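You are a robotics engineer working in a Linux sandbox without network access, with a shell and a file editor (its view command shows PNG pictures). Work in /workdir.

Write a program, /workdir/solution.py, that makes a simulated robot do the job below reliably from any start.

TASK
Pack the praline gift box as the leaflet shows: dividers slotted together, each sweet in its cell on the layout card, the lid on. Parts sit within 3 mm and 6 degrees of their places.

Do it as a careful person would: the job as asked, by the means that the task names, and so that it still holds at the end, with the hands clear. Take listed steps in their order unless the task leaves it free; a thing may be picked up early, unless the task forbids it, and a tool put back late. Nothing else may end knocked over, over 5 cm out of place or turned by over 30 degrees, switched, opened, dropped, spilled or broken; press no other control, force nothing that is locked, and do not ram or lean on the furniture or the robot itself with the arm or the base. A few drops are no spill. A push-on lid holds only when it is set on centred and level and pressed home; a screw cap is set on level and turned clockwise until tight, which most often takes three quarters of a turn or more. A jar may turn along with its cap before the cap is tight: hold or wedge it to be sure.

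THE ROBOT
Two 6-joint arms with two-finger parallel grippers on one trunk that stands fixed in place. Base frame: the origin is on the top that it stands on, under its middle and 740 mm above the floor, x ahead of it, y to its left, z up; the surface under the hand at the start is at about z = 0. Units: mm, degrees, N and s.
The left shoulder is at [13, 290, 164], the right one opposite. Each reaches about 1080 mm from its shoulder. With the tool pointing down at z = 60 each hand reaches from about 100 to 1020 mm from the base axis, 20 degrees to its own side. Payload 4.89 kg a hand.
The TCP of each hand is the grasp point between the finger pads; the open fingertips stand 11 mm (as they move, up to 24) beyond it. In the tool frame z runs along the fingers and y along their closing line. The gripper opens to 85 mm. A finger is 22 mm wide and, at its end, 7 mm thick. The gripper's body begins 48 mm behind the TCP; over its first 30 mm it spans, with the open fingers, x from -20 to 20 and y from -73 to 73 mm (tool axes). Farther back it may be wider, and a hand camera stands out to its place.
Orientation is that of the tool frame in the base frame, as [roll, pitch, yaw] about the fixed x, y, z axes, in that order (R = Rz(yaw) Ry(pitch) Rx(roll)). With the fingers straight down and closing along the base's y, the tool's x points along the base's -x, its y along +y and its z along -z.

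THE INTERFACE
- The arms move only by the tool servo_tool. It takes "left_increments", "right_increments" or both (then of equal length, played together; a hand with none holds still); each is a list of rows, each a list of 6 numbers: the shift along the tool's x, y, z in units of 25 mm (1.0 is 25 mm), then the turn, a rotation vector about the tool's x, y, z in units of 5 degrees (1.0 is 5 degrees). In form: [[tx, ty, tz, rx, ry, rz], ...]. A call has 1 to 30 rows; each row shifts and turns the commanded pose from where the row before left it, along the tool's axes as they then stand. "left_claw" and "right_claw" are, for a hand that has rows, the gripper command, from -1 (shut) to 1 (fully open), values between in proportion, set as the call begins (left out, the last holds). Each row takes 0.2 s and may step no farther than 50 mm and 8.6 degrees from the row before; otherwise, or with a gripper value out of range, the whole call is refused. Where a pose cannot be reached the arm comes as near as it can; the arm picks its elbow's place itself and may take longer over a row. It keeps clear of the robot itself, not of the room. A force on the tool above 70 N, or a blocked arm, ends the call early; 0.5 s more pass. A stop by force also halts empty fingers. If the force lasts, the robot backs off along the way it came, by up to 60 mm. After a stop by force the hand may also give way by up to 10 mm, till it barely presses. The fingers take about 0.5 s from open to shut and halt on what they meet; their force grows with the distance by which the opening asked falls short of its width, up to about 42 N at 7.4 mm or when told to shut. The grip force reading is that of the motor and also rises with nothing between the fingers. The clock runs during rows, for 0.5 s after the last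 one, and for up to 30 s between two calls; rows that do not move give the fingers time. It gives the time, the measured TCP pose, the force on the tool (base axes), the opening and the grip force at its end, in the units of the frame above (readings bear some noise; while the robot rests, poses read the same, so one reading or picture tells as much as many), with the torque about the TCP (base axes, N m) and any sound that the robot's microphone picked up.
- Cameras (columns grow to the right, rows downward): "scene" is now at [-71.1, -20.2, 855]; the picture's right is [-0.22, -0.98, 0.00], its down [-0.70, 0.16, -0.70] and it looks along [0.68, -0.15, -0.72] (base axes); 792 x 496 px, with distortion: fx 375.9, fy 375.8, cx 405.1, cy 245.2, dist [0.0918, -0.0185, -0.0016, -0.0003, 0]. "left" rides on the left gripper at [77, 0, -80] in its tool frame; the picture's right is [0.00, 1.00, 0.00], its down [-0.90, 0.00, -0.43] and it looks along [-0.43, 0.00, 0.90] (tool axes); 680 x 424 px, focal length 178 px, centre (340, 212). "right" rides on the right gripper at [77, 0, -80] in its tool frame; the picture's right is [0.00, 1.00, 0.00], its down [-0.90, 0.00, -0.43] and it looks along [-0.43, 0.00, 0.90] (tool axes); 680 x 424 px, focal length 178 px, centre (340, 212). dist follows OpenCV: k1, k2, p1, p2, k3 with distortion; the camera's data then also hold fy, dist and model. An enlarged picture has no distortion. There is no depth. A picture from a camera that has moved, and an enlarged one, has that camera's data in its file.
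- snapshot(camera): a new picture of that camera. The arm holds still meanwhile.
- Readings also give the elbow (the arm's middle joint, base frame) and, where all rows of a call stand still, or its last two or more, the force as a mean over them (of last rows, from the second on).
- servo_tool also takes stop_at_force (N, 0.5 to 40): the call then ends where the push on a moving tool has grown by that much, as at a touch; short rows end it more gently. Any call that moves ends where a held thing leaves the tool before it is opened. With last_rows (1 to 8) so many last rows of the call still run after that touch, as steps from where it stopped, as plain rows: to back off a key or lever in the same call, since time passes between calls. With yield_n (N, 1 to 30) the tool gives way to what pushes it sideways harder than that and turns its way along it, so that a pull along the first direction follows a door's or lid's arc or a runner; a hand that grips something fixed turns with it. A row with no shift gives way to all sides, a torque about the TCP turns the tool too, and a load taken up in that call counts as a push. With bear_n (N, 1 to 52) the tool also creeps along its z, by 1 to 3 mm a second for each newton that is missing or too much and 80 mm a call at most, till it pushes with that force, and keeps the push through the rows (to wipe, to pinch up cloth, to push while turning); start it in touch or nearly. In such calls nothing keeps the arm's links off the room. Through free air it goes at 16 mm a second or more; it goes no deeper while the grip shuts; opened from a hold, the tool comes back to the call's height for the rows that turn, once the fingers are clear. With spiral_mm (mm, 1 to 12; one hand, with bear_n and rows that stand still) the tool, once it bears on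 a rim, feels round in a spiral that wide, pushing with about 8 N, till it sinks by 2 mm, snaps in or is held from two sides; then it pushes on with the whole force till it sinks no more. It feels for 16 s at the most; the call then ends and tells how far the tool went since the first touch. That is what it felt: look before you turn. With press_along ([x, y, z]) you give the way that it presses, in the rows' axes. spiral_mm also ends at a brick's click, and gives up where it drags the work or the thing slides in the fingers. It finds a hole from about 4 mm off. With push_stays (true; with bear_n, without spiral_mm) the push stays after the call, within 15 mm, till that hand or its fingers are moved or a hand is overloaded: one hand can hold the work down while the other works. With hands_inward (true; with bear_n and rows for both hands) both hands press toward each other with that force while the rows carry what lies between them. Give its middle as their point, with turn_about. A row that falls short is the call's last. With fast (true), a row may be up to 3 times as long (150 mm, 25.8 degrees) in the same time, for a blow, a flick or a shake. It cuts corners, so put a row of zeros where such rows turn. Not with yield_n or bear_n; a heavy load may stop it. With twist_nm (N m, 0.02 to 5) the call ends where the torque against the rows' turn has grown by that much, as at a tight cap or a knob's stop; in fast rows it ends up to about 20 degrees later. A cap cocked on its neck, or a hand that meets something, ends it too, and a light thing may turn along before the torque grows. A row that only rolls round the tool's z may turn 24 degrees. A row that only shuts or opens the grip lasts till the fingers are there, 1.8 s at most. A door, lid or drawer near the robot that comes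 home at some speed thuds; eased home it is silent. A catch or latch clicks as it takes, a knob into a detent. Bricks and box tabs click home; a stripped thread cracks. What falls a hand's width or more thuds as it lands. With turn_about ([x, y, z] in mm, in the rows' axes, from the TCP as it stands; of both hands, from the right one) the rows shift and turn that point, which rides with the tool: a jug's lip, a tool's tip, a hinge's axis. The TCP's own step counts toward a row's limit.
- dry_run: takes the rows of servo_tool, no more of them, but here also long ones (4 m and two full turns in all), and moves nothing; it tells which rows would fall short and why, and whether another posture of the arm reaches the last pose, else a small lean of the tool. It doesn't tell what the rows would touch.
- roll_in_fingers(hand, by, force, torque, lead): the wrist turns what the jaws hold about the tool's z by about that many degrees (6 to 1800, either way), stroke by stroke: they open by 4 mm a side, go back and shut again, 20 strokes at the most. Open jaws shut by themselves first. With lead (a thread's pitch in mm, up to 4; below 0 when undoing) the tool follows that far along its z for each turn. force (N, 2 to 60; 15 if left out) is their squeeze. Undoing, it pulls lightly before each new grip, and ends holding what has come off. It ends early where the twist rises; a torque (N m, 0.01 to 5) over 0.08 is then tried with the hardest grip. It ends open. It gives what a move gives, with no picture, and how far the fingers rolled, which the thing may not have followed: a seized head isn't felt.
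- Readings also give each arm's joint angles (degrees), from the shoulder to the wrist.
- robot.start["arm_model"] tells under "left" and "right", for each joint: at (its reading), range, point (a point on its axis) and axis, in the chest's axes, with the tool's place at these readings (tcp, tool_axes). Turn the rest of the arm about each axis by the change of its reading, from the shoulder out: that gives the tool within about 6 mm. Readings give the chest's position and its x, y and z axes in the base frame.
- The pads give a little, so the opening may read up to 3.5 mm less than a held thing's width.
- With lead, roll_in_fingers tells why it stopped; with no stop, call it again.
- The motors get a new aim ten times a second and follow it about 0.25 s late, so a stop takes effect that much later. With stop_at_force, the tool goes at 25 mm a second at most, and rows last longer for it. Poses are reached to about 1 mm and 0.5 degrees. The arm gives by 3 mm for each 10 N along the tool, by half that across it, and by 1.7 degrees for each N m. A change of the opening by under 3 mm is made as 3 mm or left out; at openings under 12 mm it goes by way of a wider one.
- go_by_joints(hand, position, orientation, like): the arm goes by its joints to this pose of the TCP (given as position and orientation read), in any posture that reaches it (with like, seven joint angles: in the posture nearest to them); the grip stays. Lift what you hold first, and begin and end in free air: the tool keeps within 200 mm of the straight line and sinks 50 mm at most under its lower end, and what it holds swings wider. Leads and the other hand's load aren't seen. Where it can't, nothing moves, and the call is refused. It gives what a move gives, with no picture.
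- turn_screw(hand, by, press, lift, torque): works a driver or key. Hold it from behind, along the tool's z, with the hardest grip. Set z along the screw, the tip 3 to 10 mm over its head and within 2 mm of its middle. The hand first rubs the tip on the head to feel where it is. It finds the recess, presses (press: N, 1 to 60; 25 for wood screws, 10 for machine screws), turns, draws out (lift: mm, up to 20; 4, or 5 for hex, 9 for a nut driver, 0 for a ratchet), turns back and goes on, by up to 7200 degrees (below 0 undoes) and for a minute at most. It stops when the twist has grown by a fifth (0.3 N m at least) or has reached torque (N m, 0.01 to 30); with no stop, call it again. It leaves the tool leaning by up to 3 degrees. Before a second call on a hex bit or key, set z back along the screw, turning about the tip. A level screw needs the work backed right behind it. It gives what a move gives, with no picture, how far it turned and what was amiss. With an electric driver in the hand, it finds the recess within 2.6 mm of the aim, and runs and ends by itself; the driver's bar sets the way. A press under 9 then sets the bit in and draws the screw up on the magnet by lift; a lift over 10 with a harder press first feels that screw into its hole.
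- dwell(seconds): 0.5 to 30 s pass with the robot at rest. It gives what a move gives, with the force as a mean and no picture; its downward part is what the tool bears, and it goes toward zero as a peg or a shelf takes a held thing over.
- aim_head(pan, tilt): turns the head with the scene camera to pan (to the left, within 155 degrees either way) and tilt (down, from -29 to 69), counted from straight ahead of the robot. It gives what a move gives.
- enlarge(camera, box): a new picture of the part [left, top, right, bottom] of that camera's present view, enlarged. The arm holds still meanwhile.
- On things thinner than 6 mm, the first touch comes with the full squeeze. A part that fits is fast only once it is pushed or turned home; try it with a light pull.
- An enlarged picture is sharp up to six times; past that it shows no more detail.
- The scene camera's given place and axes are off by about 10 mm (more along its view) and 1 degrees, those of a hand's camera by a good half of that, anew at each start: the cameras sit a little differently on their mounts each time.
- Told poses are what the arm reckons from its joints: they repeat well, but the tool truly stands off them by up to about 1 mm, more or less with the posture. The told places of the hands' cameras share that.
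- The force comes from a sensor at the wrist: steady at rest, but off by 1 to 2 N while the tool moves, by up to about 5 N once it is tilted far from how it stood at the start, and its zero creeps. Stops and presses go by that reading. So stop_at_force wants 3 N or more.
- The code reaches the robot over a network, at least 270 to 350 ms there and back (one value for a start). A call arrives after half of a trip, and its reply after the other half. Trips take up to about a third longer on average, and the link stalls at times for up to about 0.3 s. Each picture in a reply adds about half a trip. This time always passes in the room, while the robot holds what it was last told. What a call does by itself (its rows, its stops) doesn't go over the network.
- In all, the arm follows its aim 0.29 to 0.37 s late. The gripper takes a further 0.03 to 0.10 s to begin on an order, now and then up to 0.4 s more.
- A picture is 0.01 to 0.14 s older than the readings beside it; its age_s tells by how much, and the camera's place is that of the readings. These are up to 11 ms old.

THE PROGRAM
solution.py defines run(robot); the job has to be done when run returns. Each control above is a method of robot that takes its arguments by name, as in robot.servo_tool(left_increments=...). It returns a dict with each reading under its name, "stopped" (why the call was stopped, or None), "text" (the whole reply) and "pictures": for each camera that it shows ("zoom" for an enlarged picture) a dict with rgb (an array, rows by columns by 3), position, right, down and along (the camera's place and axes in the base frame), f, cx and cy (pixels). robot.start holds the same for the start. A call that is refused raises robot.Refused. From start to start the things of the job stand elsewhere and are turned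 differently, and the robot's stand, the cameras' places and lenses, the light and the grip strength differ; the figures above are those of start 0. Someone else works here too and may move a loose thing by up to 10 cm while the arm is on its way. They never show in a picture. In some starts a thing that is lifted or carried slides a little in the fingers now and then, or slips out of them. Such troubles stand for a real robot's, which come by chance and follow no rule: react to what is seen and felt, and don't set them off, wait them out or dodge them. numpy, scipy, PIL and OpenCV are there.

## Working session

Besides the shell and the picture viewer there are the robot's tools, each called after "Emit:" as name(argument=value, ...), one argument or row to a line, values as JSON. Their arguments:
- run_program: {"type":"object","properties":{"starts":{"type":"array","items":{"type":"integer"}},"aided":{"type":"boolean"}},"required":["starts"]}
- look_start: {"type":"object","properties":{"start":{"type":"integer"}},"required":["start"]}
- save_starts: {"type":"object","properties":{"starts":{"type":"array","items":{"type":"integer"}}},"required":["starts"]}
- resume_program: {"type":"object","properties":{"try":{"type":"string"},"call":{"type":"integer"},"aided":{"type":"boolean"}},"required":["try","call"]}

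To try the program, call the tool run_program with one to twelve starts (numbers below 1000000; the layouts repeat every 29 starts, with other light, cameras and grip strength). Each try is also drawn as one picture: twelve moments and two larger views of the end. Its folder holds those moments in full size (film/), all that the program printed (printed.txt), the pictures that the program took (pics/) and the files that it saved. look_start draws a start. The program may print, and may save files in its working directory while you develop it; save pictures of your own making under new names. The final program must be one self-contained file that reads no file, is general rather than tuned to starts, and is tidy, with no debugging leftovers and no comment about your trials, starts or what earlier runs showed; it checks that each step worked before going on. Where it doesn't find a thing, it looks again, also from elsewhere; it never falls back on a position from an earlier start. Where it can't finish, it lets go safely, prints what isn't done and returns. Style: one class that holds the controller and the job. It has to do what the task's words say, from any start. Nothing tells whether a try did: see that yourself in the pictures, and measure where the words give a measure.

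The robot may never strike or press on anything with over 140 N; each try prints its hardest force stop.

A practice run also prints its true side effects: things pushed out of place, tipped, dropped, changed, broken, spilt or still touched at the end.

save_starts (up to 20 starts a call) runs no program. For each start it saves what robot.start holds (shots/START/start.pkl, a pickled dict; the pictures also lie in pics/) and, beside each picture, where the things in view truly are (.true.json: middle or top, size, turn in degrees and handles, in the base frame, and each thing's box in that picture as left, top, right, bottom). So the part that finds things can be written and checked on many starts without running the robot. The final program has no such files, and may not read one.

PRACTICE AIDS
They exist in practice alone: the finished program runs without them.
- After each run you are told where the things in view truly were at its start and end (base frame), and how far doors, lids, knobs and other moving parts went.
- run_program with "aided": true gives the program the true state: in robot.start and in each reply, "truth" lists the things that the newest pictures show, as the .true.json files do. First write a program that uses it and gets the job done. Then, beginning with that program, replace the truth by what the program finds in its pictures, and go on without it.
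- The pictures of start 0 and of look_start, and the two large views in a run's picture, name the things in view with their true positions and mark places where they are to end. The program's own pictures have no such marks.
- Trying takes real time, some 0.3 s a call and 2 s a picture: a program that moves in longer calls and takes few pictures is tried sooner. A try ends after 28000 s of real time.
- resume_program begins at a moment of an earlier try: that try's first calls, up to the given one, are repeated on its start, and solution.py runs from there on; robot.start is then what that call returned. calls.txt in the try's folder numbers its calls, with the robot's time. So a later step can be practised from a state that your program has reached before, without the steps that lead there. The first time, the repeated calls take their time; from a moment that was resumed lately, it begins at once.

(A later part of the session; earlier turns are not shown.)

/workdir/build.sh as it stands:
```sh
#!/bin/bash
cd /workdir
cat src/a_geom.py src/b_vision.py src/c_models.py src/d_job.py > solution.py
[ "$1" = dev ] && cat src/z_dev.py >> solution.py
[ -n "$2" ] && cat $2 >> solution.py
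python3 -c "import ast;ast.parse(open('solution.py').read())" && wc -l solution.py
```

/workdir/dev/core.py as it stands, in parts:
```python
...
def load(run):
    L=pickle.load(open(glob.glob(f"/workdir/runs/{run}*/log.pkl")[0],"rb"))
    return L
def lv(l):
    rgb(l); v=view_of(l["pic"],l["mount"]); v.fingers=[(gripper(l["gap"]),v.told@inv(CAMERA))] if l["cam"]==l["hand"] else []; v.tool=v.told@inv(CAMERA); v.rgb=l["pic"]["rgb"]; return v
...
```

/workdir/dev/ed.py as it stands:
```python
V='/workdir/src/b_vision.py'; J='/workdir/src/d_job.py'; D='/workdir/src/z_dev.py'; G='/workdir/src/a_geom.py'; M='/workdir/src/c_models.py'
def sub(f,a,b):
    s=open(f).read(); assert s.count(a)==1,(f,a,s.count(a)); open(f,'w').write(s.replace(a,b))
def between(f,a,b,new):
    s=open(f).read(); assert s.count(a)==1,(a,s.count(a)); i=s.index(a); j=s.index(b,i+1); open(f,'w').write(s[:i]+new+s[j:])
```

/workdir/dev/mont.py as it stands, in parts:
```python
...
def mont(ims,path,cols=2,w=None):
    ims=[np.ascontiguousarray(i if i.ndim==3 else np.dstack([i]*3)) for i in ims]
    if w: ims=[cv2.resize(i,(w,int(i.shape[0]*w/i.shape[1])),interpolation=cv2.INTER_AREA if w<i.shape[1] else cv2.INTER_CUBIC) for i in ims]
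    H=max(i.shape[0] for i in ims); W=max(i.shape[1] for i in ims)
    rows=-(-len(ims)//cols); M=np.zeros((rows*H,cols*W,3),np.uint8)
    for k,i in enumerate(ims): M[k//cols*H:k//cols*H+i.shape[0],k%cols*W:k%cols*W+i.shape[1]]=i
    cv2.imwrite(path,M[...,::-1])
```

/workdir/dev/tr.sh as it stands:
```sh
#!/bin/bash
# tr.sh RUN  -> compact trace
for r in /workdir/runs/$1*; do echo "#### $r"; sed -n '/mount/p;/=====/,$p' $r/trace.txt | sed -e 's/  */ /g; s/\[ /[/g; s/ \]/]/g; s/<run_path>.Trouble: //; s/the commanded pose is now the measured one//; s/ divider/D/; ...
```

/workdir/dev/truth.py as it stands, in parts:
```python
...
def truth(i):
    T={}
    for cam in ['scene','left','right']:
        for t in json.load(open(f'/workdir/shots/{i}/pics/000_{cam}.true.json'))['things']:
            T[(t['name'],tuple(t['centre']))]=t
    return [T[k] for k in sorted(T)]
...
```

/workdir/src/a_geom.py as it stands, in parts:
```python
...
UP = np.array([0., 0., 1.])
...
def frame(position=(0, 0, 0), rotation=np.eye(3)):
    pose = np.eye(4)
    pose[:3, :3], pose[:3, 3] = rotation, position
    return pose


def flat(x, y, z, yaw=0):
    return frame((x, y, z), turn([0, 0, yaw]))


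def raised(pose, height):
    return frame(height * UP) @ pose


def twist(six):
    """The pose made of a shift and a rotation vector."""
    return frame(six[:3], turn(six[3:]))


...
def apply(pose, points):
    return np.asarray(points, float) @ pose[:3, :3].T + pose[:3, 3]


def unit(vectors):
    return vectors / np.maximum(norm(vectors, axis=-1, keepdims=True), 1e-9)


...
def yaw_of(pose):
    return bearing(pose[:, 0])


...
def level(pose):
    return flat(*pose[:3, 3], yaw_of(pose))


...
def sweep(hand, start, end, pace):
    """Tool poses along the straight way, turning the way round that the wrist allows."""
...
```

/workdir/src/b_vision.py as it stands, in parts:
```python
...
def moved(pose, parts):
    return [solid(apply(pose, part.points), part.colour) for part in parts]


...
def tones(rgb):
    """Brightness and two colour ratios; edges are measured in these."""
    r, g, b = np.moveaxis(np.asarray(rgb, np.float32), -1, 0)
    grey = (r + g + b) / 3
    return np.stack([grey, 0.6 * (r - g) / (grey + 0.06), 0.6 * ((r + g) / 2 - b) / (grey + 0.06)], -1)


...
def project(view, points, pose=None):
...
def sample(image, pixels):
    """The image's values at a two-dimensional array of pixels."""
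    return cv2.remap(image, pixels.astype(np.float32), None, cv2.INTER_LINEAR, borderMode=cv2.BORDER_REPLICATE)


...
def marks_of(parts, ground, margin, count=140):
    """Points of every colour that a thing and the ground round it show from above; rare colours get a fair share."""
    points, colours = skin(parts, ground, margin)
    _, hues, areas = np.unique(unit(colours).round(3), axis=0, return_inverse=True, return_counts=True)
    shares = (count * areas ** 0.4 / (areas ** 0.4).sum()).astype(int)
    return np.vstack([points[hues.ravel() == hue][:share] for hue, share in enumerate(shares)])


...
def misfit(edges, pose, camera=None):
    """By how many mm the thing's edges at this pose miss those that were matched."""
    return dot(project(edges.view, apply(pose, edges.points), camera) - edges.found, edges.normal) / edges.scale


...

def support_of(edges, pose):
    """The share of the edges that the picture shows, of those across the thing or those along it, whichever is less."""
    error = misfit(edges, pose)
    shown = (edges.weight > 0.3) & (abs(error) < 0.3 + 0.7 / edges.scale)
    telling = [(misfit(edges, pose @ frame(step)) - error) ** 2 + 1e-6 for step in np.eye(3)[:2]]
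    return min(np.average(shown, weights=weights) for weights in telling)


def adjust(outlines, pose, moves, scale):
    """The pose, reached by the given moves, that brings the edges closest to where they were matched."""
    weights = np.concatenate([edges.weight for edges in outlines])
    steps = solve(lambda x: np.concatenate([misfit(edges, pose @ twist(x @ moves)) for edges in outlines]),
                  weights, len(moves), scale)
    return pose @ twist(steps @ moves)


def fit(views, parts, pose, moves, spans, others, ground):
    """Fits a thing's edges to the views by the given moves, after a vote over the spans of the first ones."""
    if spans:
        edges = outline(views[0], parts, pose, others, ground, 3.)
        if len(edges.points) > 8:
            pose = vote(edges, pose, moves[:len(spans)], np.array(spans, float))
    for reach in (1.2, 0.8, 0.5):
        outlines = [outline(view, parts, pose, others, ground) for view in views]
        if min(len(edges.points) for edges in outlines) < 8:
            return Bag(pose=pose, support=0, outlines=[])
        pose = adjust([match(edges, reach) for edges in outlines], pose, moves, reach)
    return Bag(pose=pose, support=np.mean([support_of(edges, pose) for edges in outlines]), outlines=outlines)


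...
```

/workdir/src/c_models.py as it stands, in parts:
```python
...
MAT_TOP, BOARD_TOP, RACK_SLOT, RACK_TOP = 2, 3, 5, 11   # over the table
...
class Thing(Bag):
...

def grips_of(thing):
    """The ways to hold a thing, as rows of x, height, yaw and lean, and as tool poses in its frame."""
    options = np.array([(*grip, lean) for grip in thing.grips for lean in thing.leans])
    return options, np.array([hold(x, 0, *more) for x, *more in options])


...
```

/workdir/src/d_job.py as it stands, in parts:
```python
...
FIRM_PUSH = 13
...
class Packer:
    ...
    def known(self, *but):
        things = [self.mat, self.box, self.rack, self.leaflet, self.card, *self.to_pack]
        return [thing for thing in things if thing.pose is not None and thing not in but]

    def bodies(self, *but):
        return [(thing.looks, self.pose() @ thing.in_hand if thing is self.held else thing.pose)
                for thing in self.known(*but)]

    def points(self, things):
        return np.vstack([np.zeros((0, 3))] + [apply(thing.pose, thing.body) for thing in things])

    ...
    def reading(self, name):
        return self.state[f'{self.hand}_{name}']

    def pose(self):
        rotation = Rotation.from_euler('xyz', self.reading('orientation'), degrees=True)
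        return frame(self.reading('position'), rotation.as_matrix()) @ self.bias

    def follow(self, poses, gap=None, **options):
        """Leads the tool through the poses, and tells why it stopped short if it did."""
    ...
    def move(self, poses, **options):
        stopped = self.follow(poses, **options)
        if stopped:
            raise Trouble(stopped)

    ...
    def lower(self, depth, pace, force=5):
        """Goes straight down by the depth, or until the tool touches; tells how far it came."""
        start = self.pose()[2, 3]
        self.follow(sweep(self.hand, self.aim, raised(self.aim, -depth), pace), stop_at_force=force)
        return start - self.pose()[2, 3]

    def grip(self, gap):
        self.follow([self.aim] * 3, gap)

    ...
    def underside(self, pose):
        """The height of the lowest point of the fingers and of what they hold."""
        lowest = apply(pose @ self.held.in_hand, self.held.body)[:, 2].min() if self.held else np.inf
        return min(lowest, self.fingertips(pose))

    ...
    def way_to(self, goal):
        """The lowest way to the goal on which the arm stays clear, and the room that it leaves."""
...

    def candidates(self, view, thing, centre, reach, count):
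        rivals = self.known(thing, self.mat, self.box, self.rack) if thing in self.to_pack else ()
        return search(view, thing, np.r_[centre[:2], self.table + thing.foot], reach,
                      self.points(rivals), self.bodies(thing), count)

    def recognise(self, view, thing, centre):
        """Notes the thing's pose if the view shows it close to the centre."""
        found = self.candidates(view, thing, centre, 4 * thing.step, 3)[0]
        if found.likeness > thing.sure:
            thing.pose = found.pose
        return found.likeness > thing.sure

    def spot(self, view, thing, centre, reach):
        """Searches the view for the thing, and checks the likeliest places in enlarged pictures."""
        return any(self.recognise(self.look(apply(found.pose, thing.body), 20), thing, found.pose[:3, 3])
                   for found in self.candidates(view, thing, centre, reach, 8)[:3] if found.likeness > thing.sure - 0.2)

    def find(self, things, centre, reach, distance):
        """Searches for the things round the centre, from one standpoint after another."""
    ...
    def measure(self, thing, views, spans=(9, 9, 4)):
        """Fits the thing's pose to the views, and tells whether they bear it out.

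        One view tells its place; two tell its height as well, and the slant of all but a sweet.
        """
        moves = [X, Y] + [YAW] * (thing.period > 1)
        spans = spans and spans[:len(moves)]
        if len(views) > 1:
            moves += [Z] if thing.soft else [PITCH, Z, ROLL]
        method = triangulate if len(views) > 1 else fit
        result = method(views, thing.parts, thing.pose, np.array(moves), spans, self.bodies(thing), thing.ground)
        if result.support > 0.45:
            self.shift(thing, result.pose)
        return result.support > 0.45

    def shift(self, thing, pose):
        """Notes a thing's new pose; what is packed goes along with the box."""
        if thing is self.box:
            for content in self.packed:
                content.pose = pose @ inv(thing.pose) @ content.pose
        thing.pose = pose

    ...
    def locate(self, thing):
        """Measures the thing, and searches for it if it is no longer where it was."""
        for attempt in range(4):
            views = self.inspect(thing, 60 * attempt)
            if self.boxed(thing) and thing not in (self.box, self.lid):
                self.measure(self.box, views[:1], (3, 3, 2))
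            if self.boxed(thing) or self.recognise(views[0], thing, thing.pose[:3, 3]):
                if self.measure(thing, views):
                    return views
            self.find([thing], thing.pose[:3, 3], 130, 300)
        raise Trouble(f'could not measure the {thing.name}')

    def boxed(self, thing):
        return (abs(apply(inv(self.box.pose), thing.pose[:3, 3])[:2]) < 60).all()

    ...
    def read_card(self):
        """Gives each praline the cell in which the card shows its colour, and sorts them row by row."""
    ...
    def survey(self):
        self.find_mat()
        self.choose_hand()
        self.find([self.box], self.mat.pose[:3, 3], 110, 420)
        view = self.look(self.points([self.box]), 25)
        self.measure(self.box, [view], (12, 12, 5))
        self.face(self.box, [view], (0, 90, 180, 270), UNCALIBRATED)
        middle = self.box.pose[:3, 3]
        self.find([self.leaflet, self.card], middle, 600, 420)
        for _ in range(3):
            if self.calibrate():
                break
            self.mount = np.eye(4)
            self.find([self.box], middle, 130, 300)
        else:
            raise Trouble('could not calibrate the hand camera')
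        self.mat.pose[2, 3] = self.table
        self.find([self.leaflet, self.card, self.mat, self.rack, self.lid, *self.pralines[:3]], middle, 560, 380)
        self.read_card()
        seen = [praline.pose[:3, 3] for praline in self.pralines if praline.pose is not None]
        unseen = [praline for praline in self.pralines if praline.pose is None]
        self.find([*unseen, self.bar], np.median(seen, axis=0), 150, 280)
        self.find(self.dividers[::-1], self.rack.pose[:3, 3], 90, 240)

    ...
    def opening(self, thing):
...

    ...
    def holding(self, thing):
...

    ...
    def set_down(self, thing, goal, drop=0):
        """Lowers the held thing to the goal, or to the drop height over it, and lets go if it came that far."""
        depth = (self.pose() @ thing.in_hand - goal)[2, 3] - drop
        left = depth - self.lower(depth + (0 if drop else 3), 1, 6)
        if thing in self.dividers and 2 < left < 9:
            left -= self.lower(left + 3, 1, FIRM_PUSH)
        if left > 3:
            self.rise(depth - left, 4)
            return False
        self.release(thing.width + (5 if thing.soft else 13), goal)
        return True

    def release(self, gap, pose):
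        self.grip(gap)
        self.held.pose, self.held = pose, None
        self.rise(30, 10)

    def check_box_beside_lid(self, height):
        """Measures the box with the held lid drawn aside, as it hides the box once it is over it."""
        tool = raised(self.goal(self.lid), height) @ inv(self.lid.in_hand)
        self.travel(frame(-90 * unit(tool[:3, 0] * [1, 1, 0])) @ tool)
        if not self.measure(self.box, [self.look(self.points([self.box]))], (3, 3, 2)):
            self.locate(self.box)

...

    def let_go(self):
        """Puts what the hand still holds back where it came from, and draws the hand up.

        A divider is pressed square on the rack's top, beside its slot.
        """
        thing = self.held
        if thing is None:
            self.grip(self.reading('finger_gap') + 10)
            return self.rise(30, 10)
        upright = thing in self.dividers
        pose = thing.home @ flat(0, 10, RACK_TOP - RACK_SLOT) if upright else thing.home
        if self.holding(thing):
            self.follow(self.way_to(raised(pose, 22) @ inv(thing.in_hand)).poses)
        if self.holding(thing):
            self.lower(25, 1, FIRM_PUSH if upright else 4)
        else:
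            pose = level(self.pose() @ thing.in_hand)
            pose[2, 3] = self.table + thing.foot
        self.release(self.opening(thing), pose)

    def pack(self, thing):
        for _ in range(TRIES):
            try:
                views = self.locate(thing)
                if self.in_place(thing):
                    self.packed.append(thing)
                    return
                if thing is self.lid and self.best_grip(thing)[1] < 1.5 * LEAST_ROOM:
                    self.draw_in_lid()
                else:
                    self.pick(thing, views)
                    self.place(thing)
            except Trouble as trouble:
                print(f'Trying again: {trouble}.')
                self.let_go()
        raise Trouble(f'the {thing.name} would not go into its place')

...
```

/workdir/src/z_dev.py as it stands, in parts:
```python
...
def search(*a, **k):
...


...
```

View /workdir/dev/a.png

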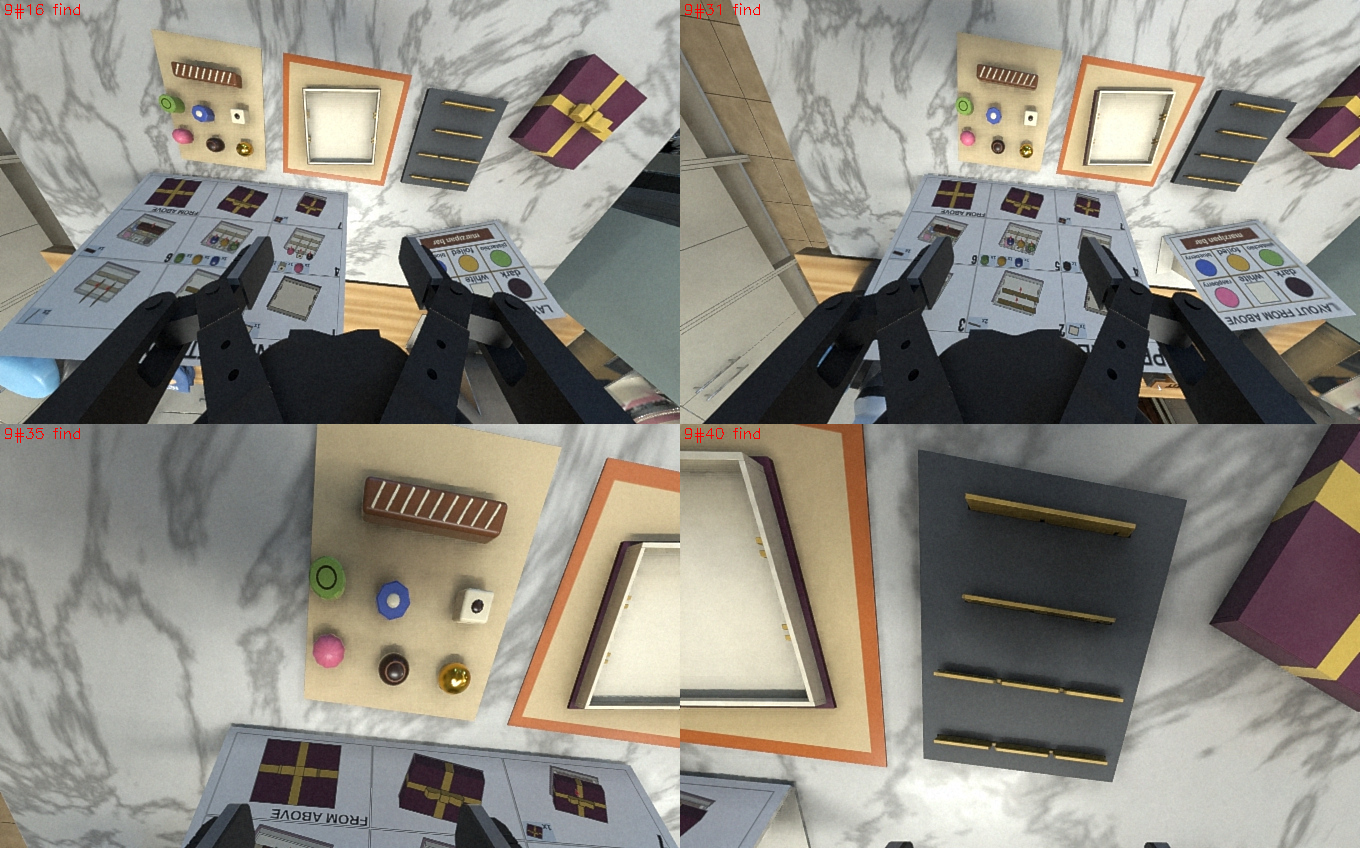

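```bash
cd /workdir/dev && cat > w2.py <<'E'
from off import *
ims=[]
for run in ('033_start9','033_start20','033_start25','033_start27','029_start0','029_start3','029_start4','029_start2'):
    L=load(run); k=[i for i,l in enumerate(L) if l['tag']=='find' and l['cur']=='' ]
    k=[i for i in k if any(n=='rack' for n,_ in L[i]['poses']) and not any(n=='marzipan bar' for n,_ in L[i]['poses'])][-1]
    l=L[k]; v=lv(l); T=truth(int(run.split('start')[1])); S=[t['centre'] for t in T if 'praline' in t['name'] and 'leaf' not in t['name'] or 'bar' in t['name']]
    c=np.mean(S,0); c[2]=3+l['table']
    ax=np.arange(-170,170,1.); g=c+np.stack(np.meshgrid(ax,ax,0,indexing='ij'),-1)[:,:,0]
    im=sample(v.rgb,project(v,g)); t=tones(im/255.); m=((t[...,2]>0.1)&(t[...,1]<0.13)&(t[...,0]>0.25)).astype(np.uint8)
    m=cv2.morphologyEx(m,cv2.MORPH_OPEN,np.ones((5,5)))
    cs=cv2.findContours(m,cv2.RETR_EXTERNAL,cv2.CHAIN_APPROX_NONE)[0]; cc=[x for x in cs if cv2.pointPolygonTest(x,(170,170),False)>=0] or [max(cs,key=cv2.contourArea)]
    r=cv2.minAreaRect(cc[0]); print(run,np.round(r[0]),np.round(r[1]),round(r[2])); ims.append(im)
mont(ims,'/workdir/dev/a.png',4)
E
python3 w2.py
```

```text
033_start9 [216. 225.] [303. 173.] 45
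033_start20 [215. 208.] [280. 171.] 44
033_start25 [196. 198.] [254. 184.] 44
033_start27 [180. 182.] [200. 170.] 45
029_start0 [169. 187.] [200. 170.] 90
029_start3 [169. 144.] [170. 200.] 0
029_start4 [170. 194.] [203. 173.] 90
029_start2 [171. 170.] [199. 169.] 90
```

View /workdir/dev/a.png

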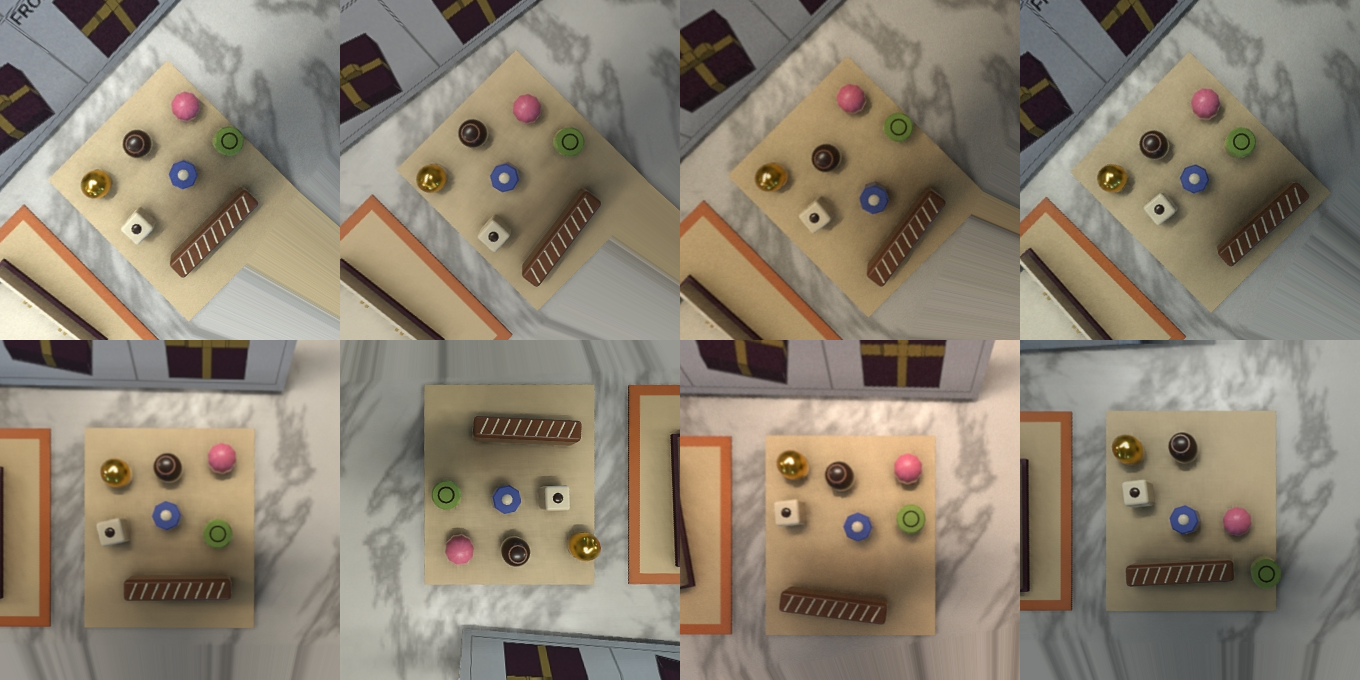

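```bash
cd /workdir && python3 dev/sum.py 033 | cut -c1-330; python3 dev/sum.py 029 | cut -c1-250
```

```text
033_start9   short: jam@138(26.3>16.6) jam@139(9.7>0.3) ok[-0.3 0.5 -0.1 -0.5] 
  short: jam@174(25.7>17.9) ok[0.1 0.1 -0.1 -0.1] 
  marzi: LETGO@329#132(could not measure the marzipan bar) LETGO@361#148(could not measure the marzipan bar) LETGO@393#164(could not measure the marzipan bar) LETGO@425#180(could not measure the marzipan bar) LETGO@457#196(could not measure the marzipan bar) LETGO@489#212(could not measure the marzipan bar) LETGO@521#228(could n
033_start20   lid: slide [-31. -116.] swing 26@327#133 slide [-45. -78.] swing 12@338#136 jam@363(32.7>16.4) jam@374(31.6>9.1) jam@380(32.0>9.7) LETGO@381#147(the lid did not go all the way down) jam@383(25>12.9) jam@403(31.4>10.3) jam@409(32.3>11.4) jam@415(31.3>12.3) LETGO@416#157(the lid did not go all the way down) jam@418(2
033_start25   longD: jam@80(26.0>12.3) jam@87(26.4>12.1) ok[-0. -0.2 0.6 -0.2] 
  lid: slide [-68. -117.] swing 32@344#132 jam@372(31.7>15.4) jam@380(31.9>10.7) jam@386(31.0>12.6) LETGO@387#144(the lid did not go all the way down) jam@411(32.2>9.7) jam@420(32.8>11.7) jam@428(32.0>12.9) LETGO@429#156(the lid did not go all the way down) jam@448(31.6>6.1) jam@456(32.9>12.9) jam@464(32.8>9.9) LETGO@465#167(the
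033_start27   short: jam@134(25.7>19.6) ok[-0.3 0.4 0.2 0.1] 
  pista: LETGO@227#88(there is no clear place to look from) LETGO@229#88(there is no clear place to look from) LETGO@231#88(there is no clear place to look from) LETGO@233#88(there is no clear place to look from) LETGO@235#88(there is no clear place to look from) LETGO@237#88(there is no clear place to look from) LETGO@239#88(th
029_start0   short: jam@153(26.3>16.3) jam@157(25.9>16.0) jam@164(26.2>16.2) ok[-0.1 0. 0.2 -0.1] 
  lid: NOT#128[2.5 1. 0.1 0.1] LETGO@438#167(could not find the box) LETGO@485#198(could not find the lid) LETGO@530#226(could not find the lid) LETGO@575#254(could not find the lid)
029_start1   short: jam@123(24.9>9.0) ok[-0.2 -0.3 0.4 -0.2] 
  short: STOP@143#66(left) ok[0.2 -0.6 0.3 -0.3] 
  dark: LETGO@170#75(the dark has moved) 0.8N 0.4N 1.8N ok[-0.2 0.3 -0.6 0.] 
  blueb: 0.3N 0.8N STOP@323#115(left) LETGO@329#115(the fingers missed the blueberry) LETGO@363#131(could not measure the blueberry) LETGO@397#147(could not measure the blueberry) LETGO@431#163(could not measure the blueberry) LETGO@465#179(could not
029_start2   short: jam@146(26.5>17.0) jam@156(26.1>16.7) ok[0.1 -0.1 0.3 -0.3] 
  white: 0.9N 0.6N 1.0N STOP@238#92(left) 0.5N LETGO@244#92(the fingers missed the white) LETGO@278#108(could not measure the white) LETGO@310#124(could not measure the white) LETGO@318#127(the white has moved) LETGO@352#143(could not measure the whi
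029_start3   lid: NOT#143[-3.1 -0.4 0.4 -0.1] LETGO@443#186(could not measure the box) LETGO@486#215(could not find the lid) LETGO@530#245(could not find the lid) LETGO@572#273(could not find the lid)
029_start4 
029_start5   short: jam@132(25.8>16.9) ok[-0.1 -0.1 0.3 0.2] 
  marzi: LETGO@310#121(the arm fell short) LETGO@315#122(the arm fell short) LETGO@320#123(the arm fell short) LETGO@325#124(the arm fell short) LETGO@330#125(the arm fell short)
```

```bash
cd /workdir && cat > dev/e1.py <<'E'
from ed import *
# 1 support only in fitted directions
between(V,'def support_of(','def adjust(','''def support_of(edges, pose, moves):
    """The share of the edges that the picture shows, of those across the thing or those along it, whichever is less."""
    error = misfit(edges, pose)
    shown = (edges.weight > 0.3) & (abs(error) < 0.3 + 0.7 / edges.scale)
    telling = [(misfit(edges, pose @ twist(move)) - error) ** 2 for move in moves if move[:2].any()]
    return min(shown @ weights / (weights.sum() + 1) for weights in telling)


''')
sub(V,'''    return Bag(pose=pose, support=np.mean([support_of(edges, pose) for edges in outlines]), outlines=outlines)''','''    return Bag(pose=pose, support=np.mean([support_of(edges, pose, moves) for edges in outlines]), outlines=outlines)''')
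sub(J,'frame(-90 * unit(','frame(-45 * unit(')
# 6 packed box, 5 lid twins
between(J,'    def candidates(','    def spot(','''    def candidates(self, view, thing, centre, reach, count):
        contents = self.packed if thing is self.box else []
        rivals = self.known(thing, self.mat, self.box, self.rack) if thing in self.to_pack else ()
        return search(view, filled(thing, contents), np.r_[centre[:2], self.table + thing.foot], reach,
                      self.points(rivals), self.bodies(thing, *contents), count)

    def recognise(self, view, thing, centre):
        """Notes the thing's pose if the view shows it close to the centre."""
        found = self.candidates(view, thing, centre, 4 * thing.step, 3)[0]
        if found.likeness > thing.sure:
            turned = yaw_of(thing.pose) - yaw_of(found.pose) if thing is self.box and self.packed else 0
            self.shift(thing, found.pose @ flat(0, 0, 0, 90 * round(turned / 90)))
        return found.likeness > thing.sure

''')
sub(M,'''def grips_of(thing):''','''def filled(thing, contents):
    """The thing as it looks with the contents in it."""
    if not contents:
        return thing
    looks = thing.looks + [part for each in contents for part in moved(inv(thing.pose) @ each.pose, each.looks)]
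    return Thing(**{**vars(thing), 'looks': looks, 'marks': marks_of(looks, thing.ground, 10)})


def grips_of(thing):''')
sub(J,'''        result = method(views, thing.parts, thing.pose, np.array(moves), spans, self.bodies(thing), thing.ground)
''','''        yaws = (0, 90) if thing is self.lid and len(views) > 1 else (0,)
        result = max((method(views, thing.parts, thing.pose @ flat(0, 0, 0, yaw), np.array(moves), spans,
                             self.bodies(thing), thing.ground) for yaw in yaws), key=lambda result: result.support)
''')
# 2 locate
sub(J,'''            if self.boxed(thing) or self.recognise(views[0], thing, thing.pose[:3, 3]):
                if self.measure(thing, views):
                    return views
''','''            seen = attempt or self.boxed(thing) or any(self.recognise(view, thing, thing.pose[:3, 3]) for view in views)
            if seen and self.measure(thing, views):
                return views
''')
# 3 survey
between(J,'        self.find([self.leaflet, self.card, self.mat, self.rack, self.lid, *self.pralines[:3]]','        self.find(self.dividers[::-1]','''        self.find([self.leaflet, self.card, self.mat, self.rack, self.lid], middle, 560, 380)
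        brightest = self.pralines[:3]
        self.find(brightest, middle, 340, 380)
        board = np.median([praline.pose[:3, 3] for praline in brightest], axis=0)
        self.read_card()
        for praline in brightest:
            praline.pose = None
        self.find([*self.pralines, self.bar], board, 150, 280)
''')
# 4 let_go
between(J,'    def release(','    def check_box_beside_lid(','''    def release(self, gap):
        self.held = None
        self.grip(gap)
        self.follow(sweep(self.hand, self.aim, raised(self.aim, 30), 10))

''')
sub(J,'''        self.release(thing.width + (5 if thing.soft else 13), goal)
''','''        thing.pose = goal
        self.release(thing.width + (5 if thing.soft else 13))
''')
between(J,'    def let_go(','    def pack(','''    def resting_place(self, thing):
        """Where a thing can wait for another try: a sweet where it came from, all else on top of the rack."""
        if thing is self.lid:
            return flat(*apply(self.rack.pose, RACK_TOP * UP), yaw_of(self.pose() @ thing.in_hand))
        return thing.home if thing.soft else thing.home @ flat(0, 10, RACK_TOP - RACK_SLOT)

    def let_go(self):
        """Puts down what the hand still holds, and draws the hand up. A divider is pressed square as it lands."""
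        thing = self.held
        if thing is None:
            return self.release(self.reading('finger_gap') + 10)
        way = self.way_to(raised(self.resting_place(thing), 22) @ inv(thing.in_hand))
        if self.holding(thing) and way.room > 0:
            self.follow(way.poses)
        if self.holding(thing):
            self.lower(self.underside(self.aim) - self.table + 3, 1, FIRM_PUSH if thing in self.dividers else 4)
        thing.pose = level(self.pose() @ thing.in_hand)
        if not self.holding(thing):
            thing.pose[2, 3] = self.table + thing.foot
        self.release(self.opening(thing))

''')
E
cd dev && python3 e1.py && cd .. && ./build.sh dev
```

```text
1406 solution.py
```

```bash
cd /workdir && cat > dev/e1.py <<'E'
from ed import *
sub(J,"if thing is self.box and self.packed else 0","if thing is self.box and thing.pose is not None else 0")
sub(M,"'looks': looks, 'marks'","'looks': looks, 'period': 360, 'marks'")
E
cd dev && python3 e1.py && cd .. && ./build.sh dev
```

```text
1406 solution.py
```

Emit:
run_program(
  starts=[38,49,54,56,34,30],
  aided=true,
)

```text
start 38: the program ran to its end; ended at 712 s after 374 calls; force stops 0; side effects: none; picture: runs/034_start38/film.png
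truly, at the start (base frame, mm): gift box middle [743.0, 387.0, 11.0], turned 142.0 degrees; long divider middle [879.0, 221.0, 15.0], turned 135.0 degrees; short divider middle [941.0, 283.0, 15.0], turned 135.0 degrees; long divider middle [848.0, 190.0, 15.0], turned 135.0 degrees; short divider middle [910.0, 252.0, 15.0], turned 135.0 degrees; dark praline middle [533.0, 512.0, 16.0], turned 132.0 degrees; white praline middle [611.0, 514.0, 15.0], turned 137.0 degrees; raspberry praline middle [497.0, 559.0, 16.0], turned 132.0 degrees; pistachio praline middle [530.0, 599.0, 15.0], turned 138.0 degrees; foiled praline middle [572.0, 473.0, 16.0], turned 143.0 degrees; blueberry praline middle [561.0, 557.0, 15.0], turned 134.0 degrees; marzipan bar middle [616.0, 585.0, 15.0], turned 135.0 degrees; ribboned lid middle [1086.0, 149.0, 26.0], turned 118.0 degrees; praline leaflet middle [460.0, 351.0, 133.0], turned 137.0 degrees
truly, at the end (base frame, mm): gift box middle [743.0, 387.0, 11.0], turned 142.0 degrees; long divider middle [757.0, 406.0, 16.0], turned 143.0 degrees; short divider middle [718.0, 389.0, 16.0], turned -127.0 degrees; long divider middle [732.0, 373.0, 16.0], turned 143.0 degrees; short divider middle [751.0, 364.0, 16.0], turned -128.0 degrees; dark praline middle [752.0, 331.0, 19.0], turned 129.0 degrees; white praline middle [718.0, 356.0, 18.0], turned 142.0 degrees; raspberry praline middle [685.0, 381.0, 19.0], turned 130.0 degrees; pistachio praline middle [778.0, 363.0, 18.0], turned 137.0 degrees; foiled praline middle [744.0, 389.0, 19.0], turned 147.0 degrees; blueberry praline middle [712.0, 415.0, 18.0], turned 145.0 degrees; marzipan bar middle [769.0, 422.0, 18.0], turned 143.0 degrees; ribboned lid middle [742.0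, 388.0, 32.0], turned 143.0 degrees; layout card middle [795.0, -9.0, 89.0], turned 155.0 degrees; praline leaflet middle [460.0, 351.0, 133.0], turned 137.0 degrees; stamp body middle [530.0, -601.0, 37.0], turned -45.0 degrees
Trying again: the fingers missed the foiled praline.
The box is packed and its lid is on.
calls 374 pics 130 cpu 95 wall 780

start 49: the program ran to its end; ended at 802 s after 390 calls; force stops 0; side effects: none; picture: runs/034_start49/film.png
truly, at the start (base frame, mm): gift box middle [752.0, 375.0, 11.0], turned 142.0 degrees; long divider middle [879.0, 221.0, 15.0], turned 135.0 degrees; short divider middle [941.0, 283.0, 15.0], turned 135.0 degrees; long divider middle [848.0, 190.0, 15.0], turned 135.0 degrees; short divider middle [910.0, 252.0, 15.0], turned 135.0 degrees; dark praline middle [533.0, 500.0, 16.0], turned 138.0 degrees; white praline middle [628.0, 521.0, 15.0], turned 138.0 degrees; raspberry praline middle [510.0, 552.0, 16.0], turned 122.0 degrees; pistachio praline middle [542.0, 591.0, 15.0], turned 135.0 degrees; foiled praline middle [576.0, 460.0, 16.0], turned 129.0 degrees; blueberry praline middle [575.0, 531.0, 15.0], turned 127.0 degrees; marzipan bar middle [631.0, 583.0, 15.0], turned 142.0 degrees; ribboned lid middle [1074.0, 209.0, 26.0], turned 146.0 degrees; praline leaflet middle [436.0, 357.0, 133.0], turned 128.0 degrees; layout card middle [802.0, -34.0, 89.0], turned 105.0 degrees
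truly, at the end (base frame, mm): gift box middle [753.0, 375.0, 11.0], turned 142.0 degrees; long divider middle [768.0, 395.0, 16.0], turned 142.0 degrees; short divider middle [729.0, 378.0, 16.0], turned -127.0 degrees; long divider middle [743.0, 361.0, 16.0], turned 142.0 degrees; short divider middle [762.0, 352.0, 16.0], turned -127.0 degrees; dark praline middle [762.0, 318.0, 19.0], turned 137.0 degrees; white praline middle [730.0, 345.0, 18.0], turned 142.0 degrees; raspberry praline middle [696.0, 371.0, 19.0], turned 123.0 degrees; pistachio praline middle [788.0, 351.0, 18.0], turned 134.0 degrees; foiled praline middle [754.0, 377.0, 19.0], turned 129.0 degrees; blueberry praline middle [722.0, 404.0, 18.0], turned 144.0 degrees; marzipan bar middle [780.0, 410.0, 18.0], turned 142.0 degrees; ribboned lid middle [754.0, 375.0, 32.0], turned 142.0 degrees; layout card middle [802.0, -34.0, 89.0], turned 105.0 degrees; praline leaflet middle [436.0, 357.0, 133.0], turned 128.0 degrees; stamp body middle [530.0, -601.0, 37.0], turned -45.0 degrees
The box is packed and its lid is on.
calls 390 pics 146 cpu 112 wall 862

start 54: the program ran to its end; ended at 727 s after 362 calls; force stops 0; side effects: none; picture: runs/034_start54/film.png
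truly, at the start (base frame, mm): gift box middle [763.0, 387.0, 11.0], turned 138.0 degrees; long divider middle [879.0, 221.0, 15.0], turned 135.0 degrees; short divider middle [941.0, 283.0, 15.0], turned 135.0 degrees; long divider middle [848.0, 190.0, 15.0], turned 135.0 degrees; short divider middle [910.0, 252.0, 15.0], turned 135.0 degrees; dark praline middle [550.0, 522.0, 16.0], turned 125.0 degrees; white praline middle [604.0, 513.0, 15.0], turned 129.0 degrees; raspberry praline middle [494.0, 546.0, 16.0], turned 135.0 degrees; pistachio praline middle [521.0, 590.0, 15.0], turned 144.0 degrees; foiled praline middle [569.0, 468.0, 16.0], turned 132.0 degrees; blueberry praline middle [588.0, 568.0, 15.0], turned 129.0 degrees; marzipan bar middle [624.0, 597.0, 15.0], turned 143.0 degrees; ribboned lid middle [1077.0, 197.0, 26.0], turned 119.0 degrees; praline leaflet middle [419.0, 373.0, 133.0], turned 135.0 degrees; layout card middle [800.0, -17.0, 89.0], turned 169.0 degrees
truly, at the end (base frame, mm): gift box middle [764.0, 387.0, 11.0], turned 138.0 degrees; long divider middle [780.0, 404.0, 16.0], turned 139.0 degrees; short divider middle [740.0, 390.0, 16.0], turned -132.0 degrees; long divider middle [752.0, 373.0, 16.0], turned 138.0 degrees; short divider middle [771.0, 363.0, 16.0], turned -132.0 degrees; dark praline middle [770.0, 329.0, 19.0], turned 129.0 degrees; white praline middle [739.0, 358.0, 18.0], turned 138.0 degrees; raspberry praline middle [707.0, 385.0, 19.0], turned 134.0 degrees; pistachio praline middle [797.0, 361.0, 18.0], turned 146.0 degrees; foiled praline middle [765.0, 389.0, 19.0], turned 129.0 degrees; blueberry praline middle [735.0, 417.0, 18.0], turned 141.0 degrees; marzipan bar middle [793.0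, 419.0, 18.0], turned 138.0 degrees; ribboned lid middle [765.0, 387.0, 32.0], turned 138.0 degrees; layout card middle [800.0, -17.0, 89.0], turned 169.0 degrees; stamp body middle [530.0, -601.0, 37.0], turned -45.0 degrees; praline leaflet middle [419.0, 373.0, 133.0], turned 135.0 degrees
The box is packed and its lid is on.
calls 362 pics 127 cpu 98 wall 803

start 56: the program ran to its end; ended at 509 s after 238 calls; force stops 0; side effects: none; picture: runs/034_start56/film.png
truly, at the start (base frame, mm): gift box middle [740.0, 373.0, 11.0], turned 132.0 degrees; long divider middle [879.0, 221.0, 15.0], turned 135.0 degrees; short divider middle [941.0, 283.0, 15.0], turned 135.0 degrees; long divider middle [848.0, 190.0, 15.0], turned 135.0 degrees; short divider middle [910.0, 252.0, 15.0], turned 135.0 degrees; dark praline middle [544.0, 507.0, 16.0], turned 138.0 degrees; white praline middle [604.0, 514.0, 15.0], turned 130.0 degrees; raspberry praline middle [504.0, 557.0, 16.0], turned 139.0 degrees; pistachio praline middle [543.0, 589.0, 15.0], turned 106.0 degrees; foiled praline middle [576.0, 467.0, 16.0], turned 140.0 degrees; blueberry praline middle [577.0, 546.0, 15.0], turned 131.0 degrees; marzipan bar middle [619.0, 610.0, 15.0], turned 132.0 degrees; ribboned lid middle [1007.0, 52.0, 26.0], turned 172.0 degrees; praline leaflet middle [469.0, 347.0, 133.0], turned 137.0 degrees; layout card middle [781.0, -34.0, 89.0], turned 125.0 degrees
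truly, at the end (base frame, mm): gift box middle [735.0, 442.0, 11.0], turned 109.0 degrees; long divider middle [758.0, 449.0, 16.0], turned 108.0 degrees; short divider middle [935.0, 276.0, 22.0], turned 135.0 degrees; long divider middle [718.0, 437.0, 16.0], turned 109.0 degrees; short divider middle [729.0, 418.0, 16.0], turned -162.0 degrees; dark praline middle [544.0, 507.0, 16.0], turned 138.0 degrees; white praline middle [604.0, 514.0, 15.0], turned 130.0 degrees; raspberry praline middle [504.0, 557.0, 16.0], turned 139.0 degrees; pistachio praline middle [543.0, 589.0, 15.0], turned 106.0 degrees; foiled praline middle [576.0, 467.0, 16.0], turned 140.0 degrees; blueberry praline middle [577.0, 546.0, 15.0], turned 131.0 degrees; marzipan bar middle [619.0, 610.0, 15.0], turned 132.0 degrees; ribboned lid middle [1007.0, 52.0, 26.0], turned 172.0 degrees; layout card middle [781.0, -34.0, 89.0], turned 125.0 degrees; stamp body middle [530.0, -601.0, 37.0], turned -45.0 degrees; praline leaflet middle [469.0, 347.0, 133.0], turned 137.0 degrees
Trying again: the arm has no clear way.
Trying again: the short divider has moved.
Trying again: the short divider has moved.
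Trying again: the short divider has moved.
Trying again: the short divider has moved.
Trying again: the short divider has moved.
Trying again: the short divider has moved.
Trying again: the short divider has moved.
Gave up: the short divider would not go into its place. Not packed: short divider, dark praline, white praline, raspberry praline, pistachio praline, foiled praline, blueberry praline, marzipan bar, lid.
calls 238 pics 107 cpu 90 wall 612

start 34: the program ran to its end; ended at 697 s after 408 calls; force stops 0; side effects: none; picture: runs/034_start34/film.png
truly, at the start (base frame, mm): gift box middle [357.0, 86.0, 11.0], turned -84.0 degrees; long divider middle [372.0, 315.0, 15.0], turned -90.0 degrees; short divider middle [284.0, 315.0, 15.0], turned -90.0 degrees; long divider middle [416.0, 315.0, 15.0], turned -90.0 degrees; short divider middle [328.0, 315.0, 15.0], turned -90.0 degrees; dark praline middle [418.0, -130.0, 16.0], turned -99.0 degrees; white praline middle [354.0, -82.0, 15.0], turned -76.0 degrees; raspberry praline middle [417.0, -191.0, 16.0], turned -94.0 degrees; pistachio praline middle [325.0, -188.0, 15.0], turned -87.0 degrees; foiled praline middle [419.0, -81.0, 16.0], turned -98.0 degrees; blueberry praline middle [322.0, -128.0, 15.0], turned -92.0 degrees; marzipan bar middle [277.0, -149.0, 15.0], turned -90.0 degrees; ribboned lid middle [282.0, 506.0, 26.0], turned -76.0 degrees; layout card middle [605.0, 428.0, 89.0], turned -106.0 degrees; praline leaflet middle [615.0, 17.0, 133.0], turned -90.0 degrees
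truly, at the end (base frame, mm): gift box middle [359.0, 87.0, 11.0], turned -84.0 degrees; long divider middle [335.0, 83.0, 16.0], turned -84.0 degrees; short divider middle [375.0, 67.0, 16.0], turned 6.0 degrees; long divider middle [377.0, 88.0, 16.0], turned -84.0 degrees; short divider middle [370.0, 109.0, 16.0], turned 7.0 degrees; dark praline middle [394.0, 133.0, 19.0], turned -103.0 degrees; white praline middle [397.0, 91.0, 18.0], turned -83.0 degrees; raspberry praline middle [402.0, 49.0, 19.0], turned -87.0 degrees; pistachio praline middle [352.0, 128.0, 18.0], turned -89.0 degrees; foiled praline middle [356.0, 87.0, 19.0], turned -95.0 degrees; blueberry praline middle [361.0, 44.0, 18.0], turned -81.0 degrees; marzipan bar middle [316.0, 81.0, 18.0], turned -84.0 degrees; ribboned lid middle [282.0, 506.0, 26.0], turned -76.0 degrees; layout card middle [605.0, 428.0, 89.0], turned -106.0 degrees
Trying again: the dark praline has moved.
Trying again: the white praline has moved.
Trying again: stopped in row 4 (left hand): the held thing left the tool; the commanded pose is now the measured one.
Trying again: the arm fell short.
Trying again: the arm fell short.
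Trying again: the arm fell short.
Trying again: the arm fell short.
Trying again: the arm fell short.
Trying again: the arm fell short.
Trying again: the arm fell short.
Trying again: the arm fell short.
Gave up: the lid would not go into its place. Not packed: lid.
calls 408 pics 149 cpu 103 wall 781

start 30: the program ran to its end; ended at 662 s after 348 calls; force stops 0; side effects: none; picture: runs/034_start30/film.png
truly, at the start (base frame, mm): gift box middle [761.0, -202.0, 11.0], turned 85.0 degrees; long divider middle [728.0, -415.0, 15.0], turned 90.0 degrees; short divider middle [816.0, -415.0, 15.0], turned 90.0 degrees; long divider middle [684.0, -415.0, 15.0], turned 90.0 degrees; short divider middle [772.0, -415.0, 15.0], turned 90.0 degrees; dark praline middle [686.0, 36.0, 16.0], turned 90.0 degrees; white praline middle [748.0, -18.0, 15.0], turned 90.0 degrees; raspberry praline middle [682.0, 98.0, 16.0], turned 89.0 degrees; pistachio praline middle [733.0, 92.0, 15.0], turned 105.0 degrees; foiled praline middle [681.0, -33.0, 16.0], turned 72.0 degrees; blueberry praline middle [735.0, 37.0, 15.0], turned 93.0 degrees; marzipan bar middle [796.0, 15.0, 15.0], turned 98.0 degrees; ribboned lid middle [790.0, -634.0, 26.0], turned 85.0 degrees; praline leaflet middle [530.0, -67.0, 133.0], turned 91.0 degrees; layout card middle [482.0, -425.0, 89.0], turned 70.0 degrees
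truly, at the end (base frame, mm): gift box middle [762.0, -201.0, 11.0], turned 85.0 degrees; long divider middle [786.0, -204.0, 16.0], turned 85.0 degrees; short divider middle [751.0, -179.0, 16.0], turned 174.0 degrees; long divider middle [744.0, -200.0, 16.0], turned 85.0 degrees; short divider middle [746.0, -221.0, 16.0], turned 175.0 degrees; dark praline middle [720.0, -239.0, 19.0], turned 93.0 degrees; white praline middle [724.0, -198.0, 18.0], turned 83.0 degrees; raspberry praline middle [727.0, -157.0, 19.0], turned 93.0 degrees; pistachio praline middle [761.0, -244.0, 18.0], turned 107.0 degrees; foiled praline middle [765.0, -203.0, 19.0], turned 75.0 degrees; blueberry praline middle [768.0, -160.0, 18.0], turned 82.0 degrees; marzipan bar middle [806.0, -205.0, 18.0], turned 85.0 degrees; ribboned lid middle [762.0, -202.0, 32.0], turned 85.0 degrees; praline leaflet middle [530.0, -67.0, 133.0], turned 91.0 degrees; layout card middle [482.0, -425.0, 89.0], turned 70.0 degrees
The box is packed and its lid is on.
calls 348 pics 134 cpu 99 wall 754
```

```bash
cd /workdir && python3 dev/sum.py 034 | cut -c1-300; dev/tr.sh 034_start56 130 | sed -n '/#6[0-9]\]/,/#8[0-9]\]/p' | tail -42
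```

```text
034_start30 
034_start34   short: jam@147(25.9>11.0) ok[0.4 -0.4 -0.2 -0.] 
  dark: LETGO@163#74(the dark has moved) 6.1N ok[1. -0.2 -1. -0.] 
  white: LETGO@204#88(the white has moved) 8.3N ok[-0.6 -0.1 0.8 0.1] 
  raspb: 7.7N STOP@239#98(left) 5.9N ok[0. -0.1 1.8 -0.] 
  lid: LETGO@371#142(the arm fell short) LETGO@376#143(the arm fell short) LETGO@381#144(the arm fell short) LETGO@386#145(the arm fell short) LETGO@391#146(the arm fell short) LETGO@396#147(the arm fell short) LETGO@401#148(the arm fell short) LETGO@406#149(the arm fell short)
034_start38   short: jam@156(26.0>16.6) ok[0.5 0.3 0.2 0.1] 
  foile: LETGO@259#95(the fingers missed the foiled) 8.2N ok[-0.7 -0.3 -0.5 -0.] 
  lid: slide [-104. -60.] swing 20@339#121 ok[0.3 0.1 0.1 0.1]
034_start49   short: jam@171(26.1>16.2) ok[-0.1 0.7 0.1 0.2] 
  marzi: 8.9N ok[-0.1 0.1 0.4 0.3] ok[-0.3 -0.4 -0.2 0.] ok[0.1 -0.3 -0. 0.2] ok[-0.4 0.4 -0.1 1.] ok[-0.3 0.4 0.1 1.] ok[-0.7 -1.2 -1.1 0.] ok[0.1 -0.2 -0. -0.2] ok[-0.9 -0.3 0.3 0.] ok[-0.7 -0.8 -0.1 0.] NOT#126[-2.1 -1.4 -1.3 0.] 
  lid: slide [-35. -130.] swing 28@333#130 slide [-45. -78.] swing 12@353#137 ok[-0.3 -0.3 0.5 -0.3]
034_start54   lid: slide [-68. -117.] swing 32@314#115 slide [-32. -32.] swing 7@326#118 ok[-1. -1. 0.2 0.1]
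034_start56   short: LETGO@178#86(the arm has no clear way) jam@180(34.9>19.3) LETGO@188#89(the shortD has moved) LETGO@196#92(the shortD has moved) LETGO@204#95(the shortD has moved) LETGO@212#98(the shortD has moved) LETGO@220#101(the shortD has moved) LETGO@228#104(the shortD has moved) LETGO@236
[133 #61] recog shortD 0.80 err [0.6 -1.1 0.9 -0.5]
[133 #61] m shortD 2 True 0.92 moved [-0.1 -0.2 0. 0.4] err [0.5 -1.4 0.9 -0.] slant 0.4
[133 #61] face shortD [1.25 0.03] err [0.5 -1.4 0.9 -0.]
[133 #61] grip shortD [30. -0. 35.] lean 10 room 22
[136 #62] m shortD 1 True 0.84 moved [0.5 -0.4 -0. -0.] err [1. -1.8 0.9 -0.] 
[139 #62] lower 16.1 -> 15.4 [0.4, 0.7, 0.2]
[140 #62] gap 0 -> 2.0 20.6
[144 #63] m box 1 False 0.03 moved [0.7 0.8 0. 1.3] err [-66. 18.2 0.9 23.9] 
[146 #64] m box 1 False 0.03 moved [-3.8 8.4 0. 3.4] err [-73. 23.5 0.9 26.] 
[148 #65] spot box 0.36 err [-60.4 83.1 0.9 -157.4]; 0.27 err [-101.1 4.4 0.9 -64.]
[149 #66] recog box 0.35 err [-61. 82. 0.9 -157.4]
[151 #67] spot box 0.42 err [-88.2 -19.3 0.9 24.3]; 0.39 err [-100.9 6.2 0.9 -64.]
[152 #68] recog box 0.41 err [-87.3 -25.7 0.9 22.2]
[153 #69] recog box 0.46 err [-101.2 5.8 0.9 -63.1]
[154 #70] recog box 0.37 err [-123.7 54. 0.9 25.6]
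[156 #71] spot box 0.33 err [96.6 86.6 0.9 -103.1]; 0.30 err [-45.7 98.7 0.9 77.8]
[157 #72] recog box 0.32 err [97.3 86. 0.9 -103.5]
[158 #73] recog box 0.30 err [-33.4 105.7 0.9 -143.8]
[160 #74] spot box 0.33 err [-304.4 45.5 0.9 105.8]; 0.17 err [-291.9 61.3 0.9 114.3]
[161 #75] recog box 0.19 err [-302.3 49.1 0.9 102.4]
[163 #76] spot box 0.38 err [4.5 121.8 0.9 86.3]; 0.38 err [-0.2 -56.5 0.9 -0.3]
[164 #77] recog box 0.41 err [5.1 130.9 0.9 116.4]
[165 #78] recog box 0.39 err [-0.3 -56.7 0.9 -0.3]
[167 #79] spot box 0.30 err [-101.8 4.2 0.9 -64.]; 0.24 err [-218.2 74.1 0.9 76.9]
[168 #80] recog box 0.21 err [-110.8 17.8 0.9 -168.]
```

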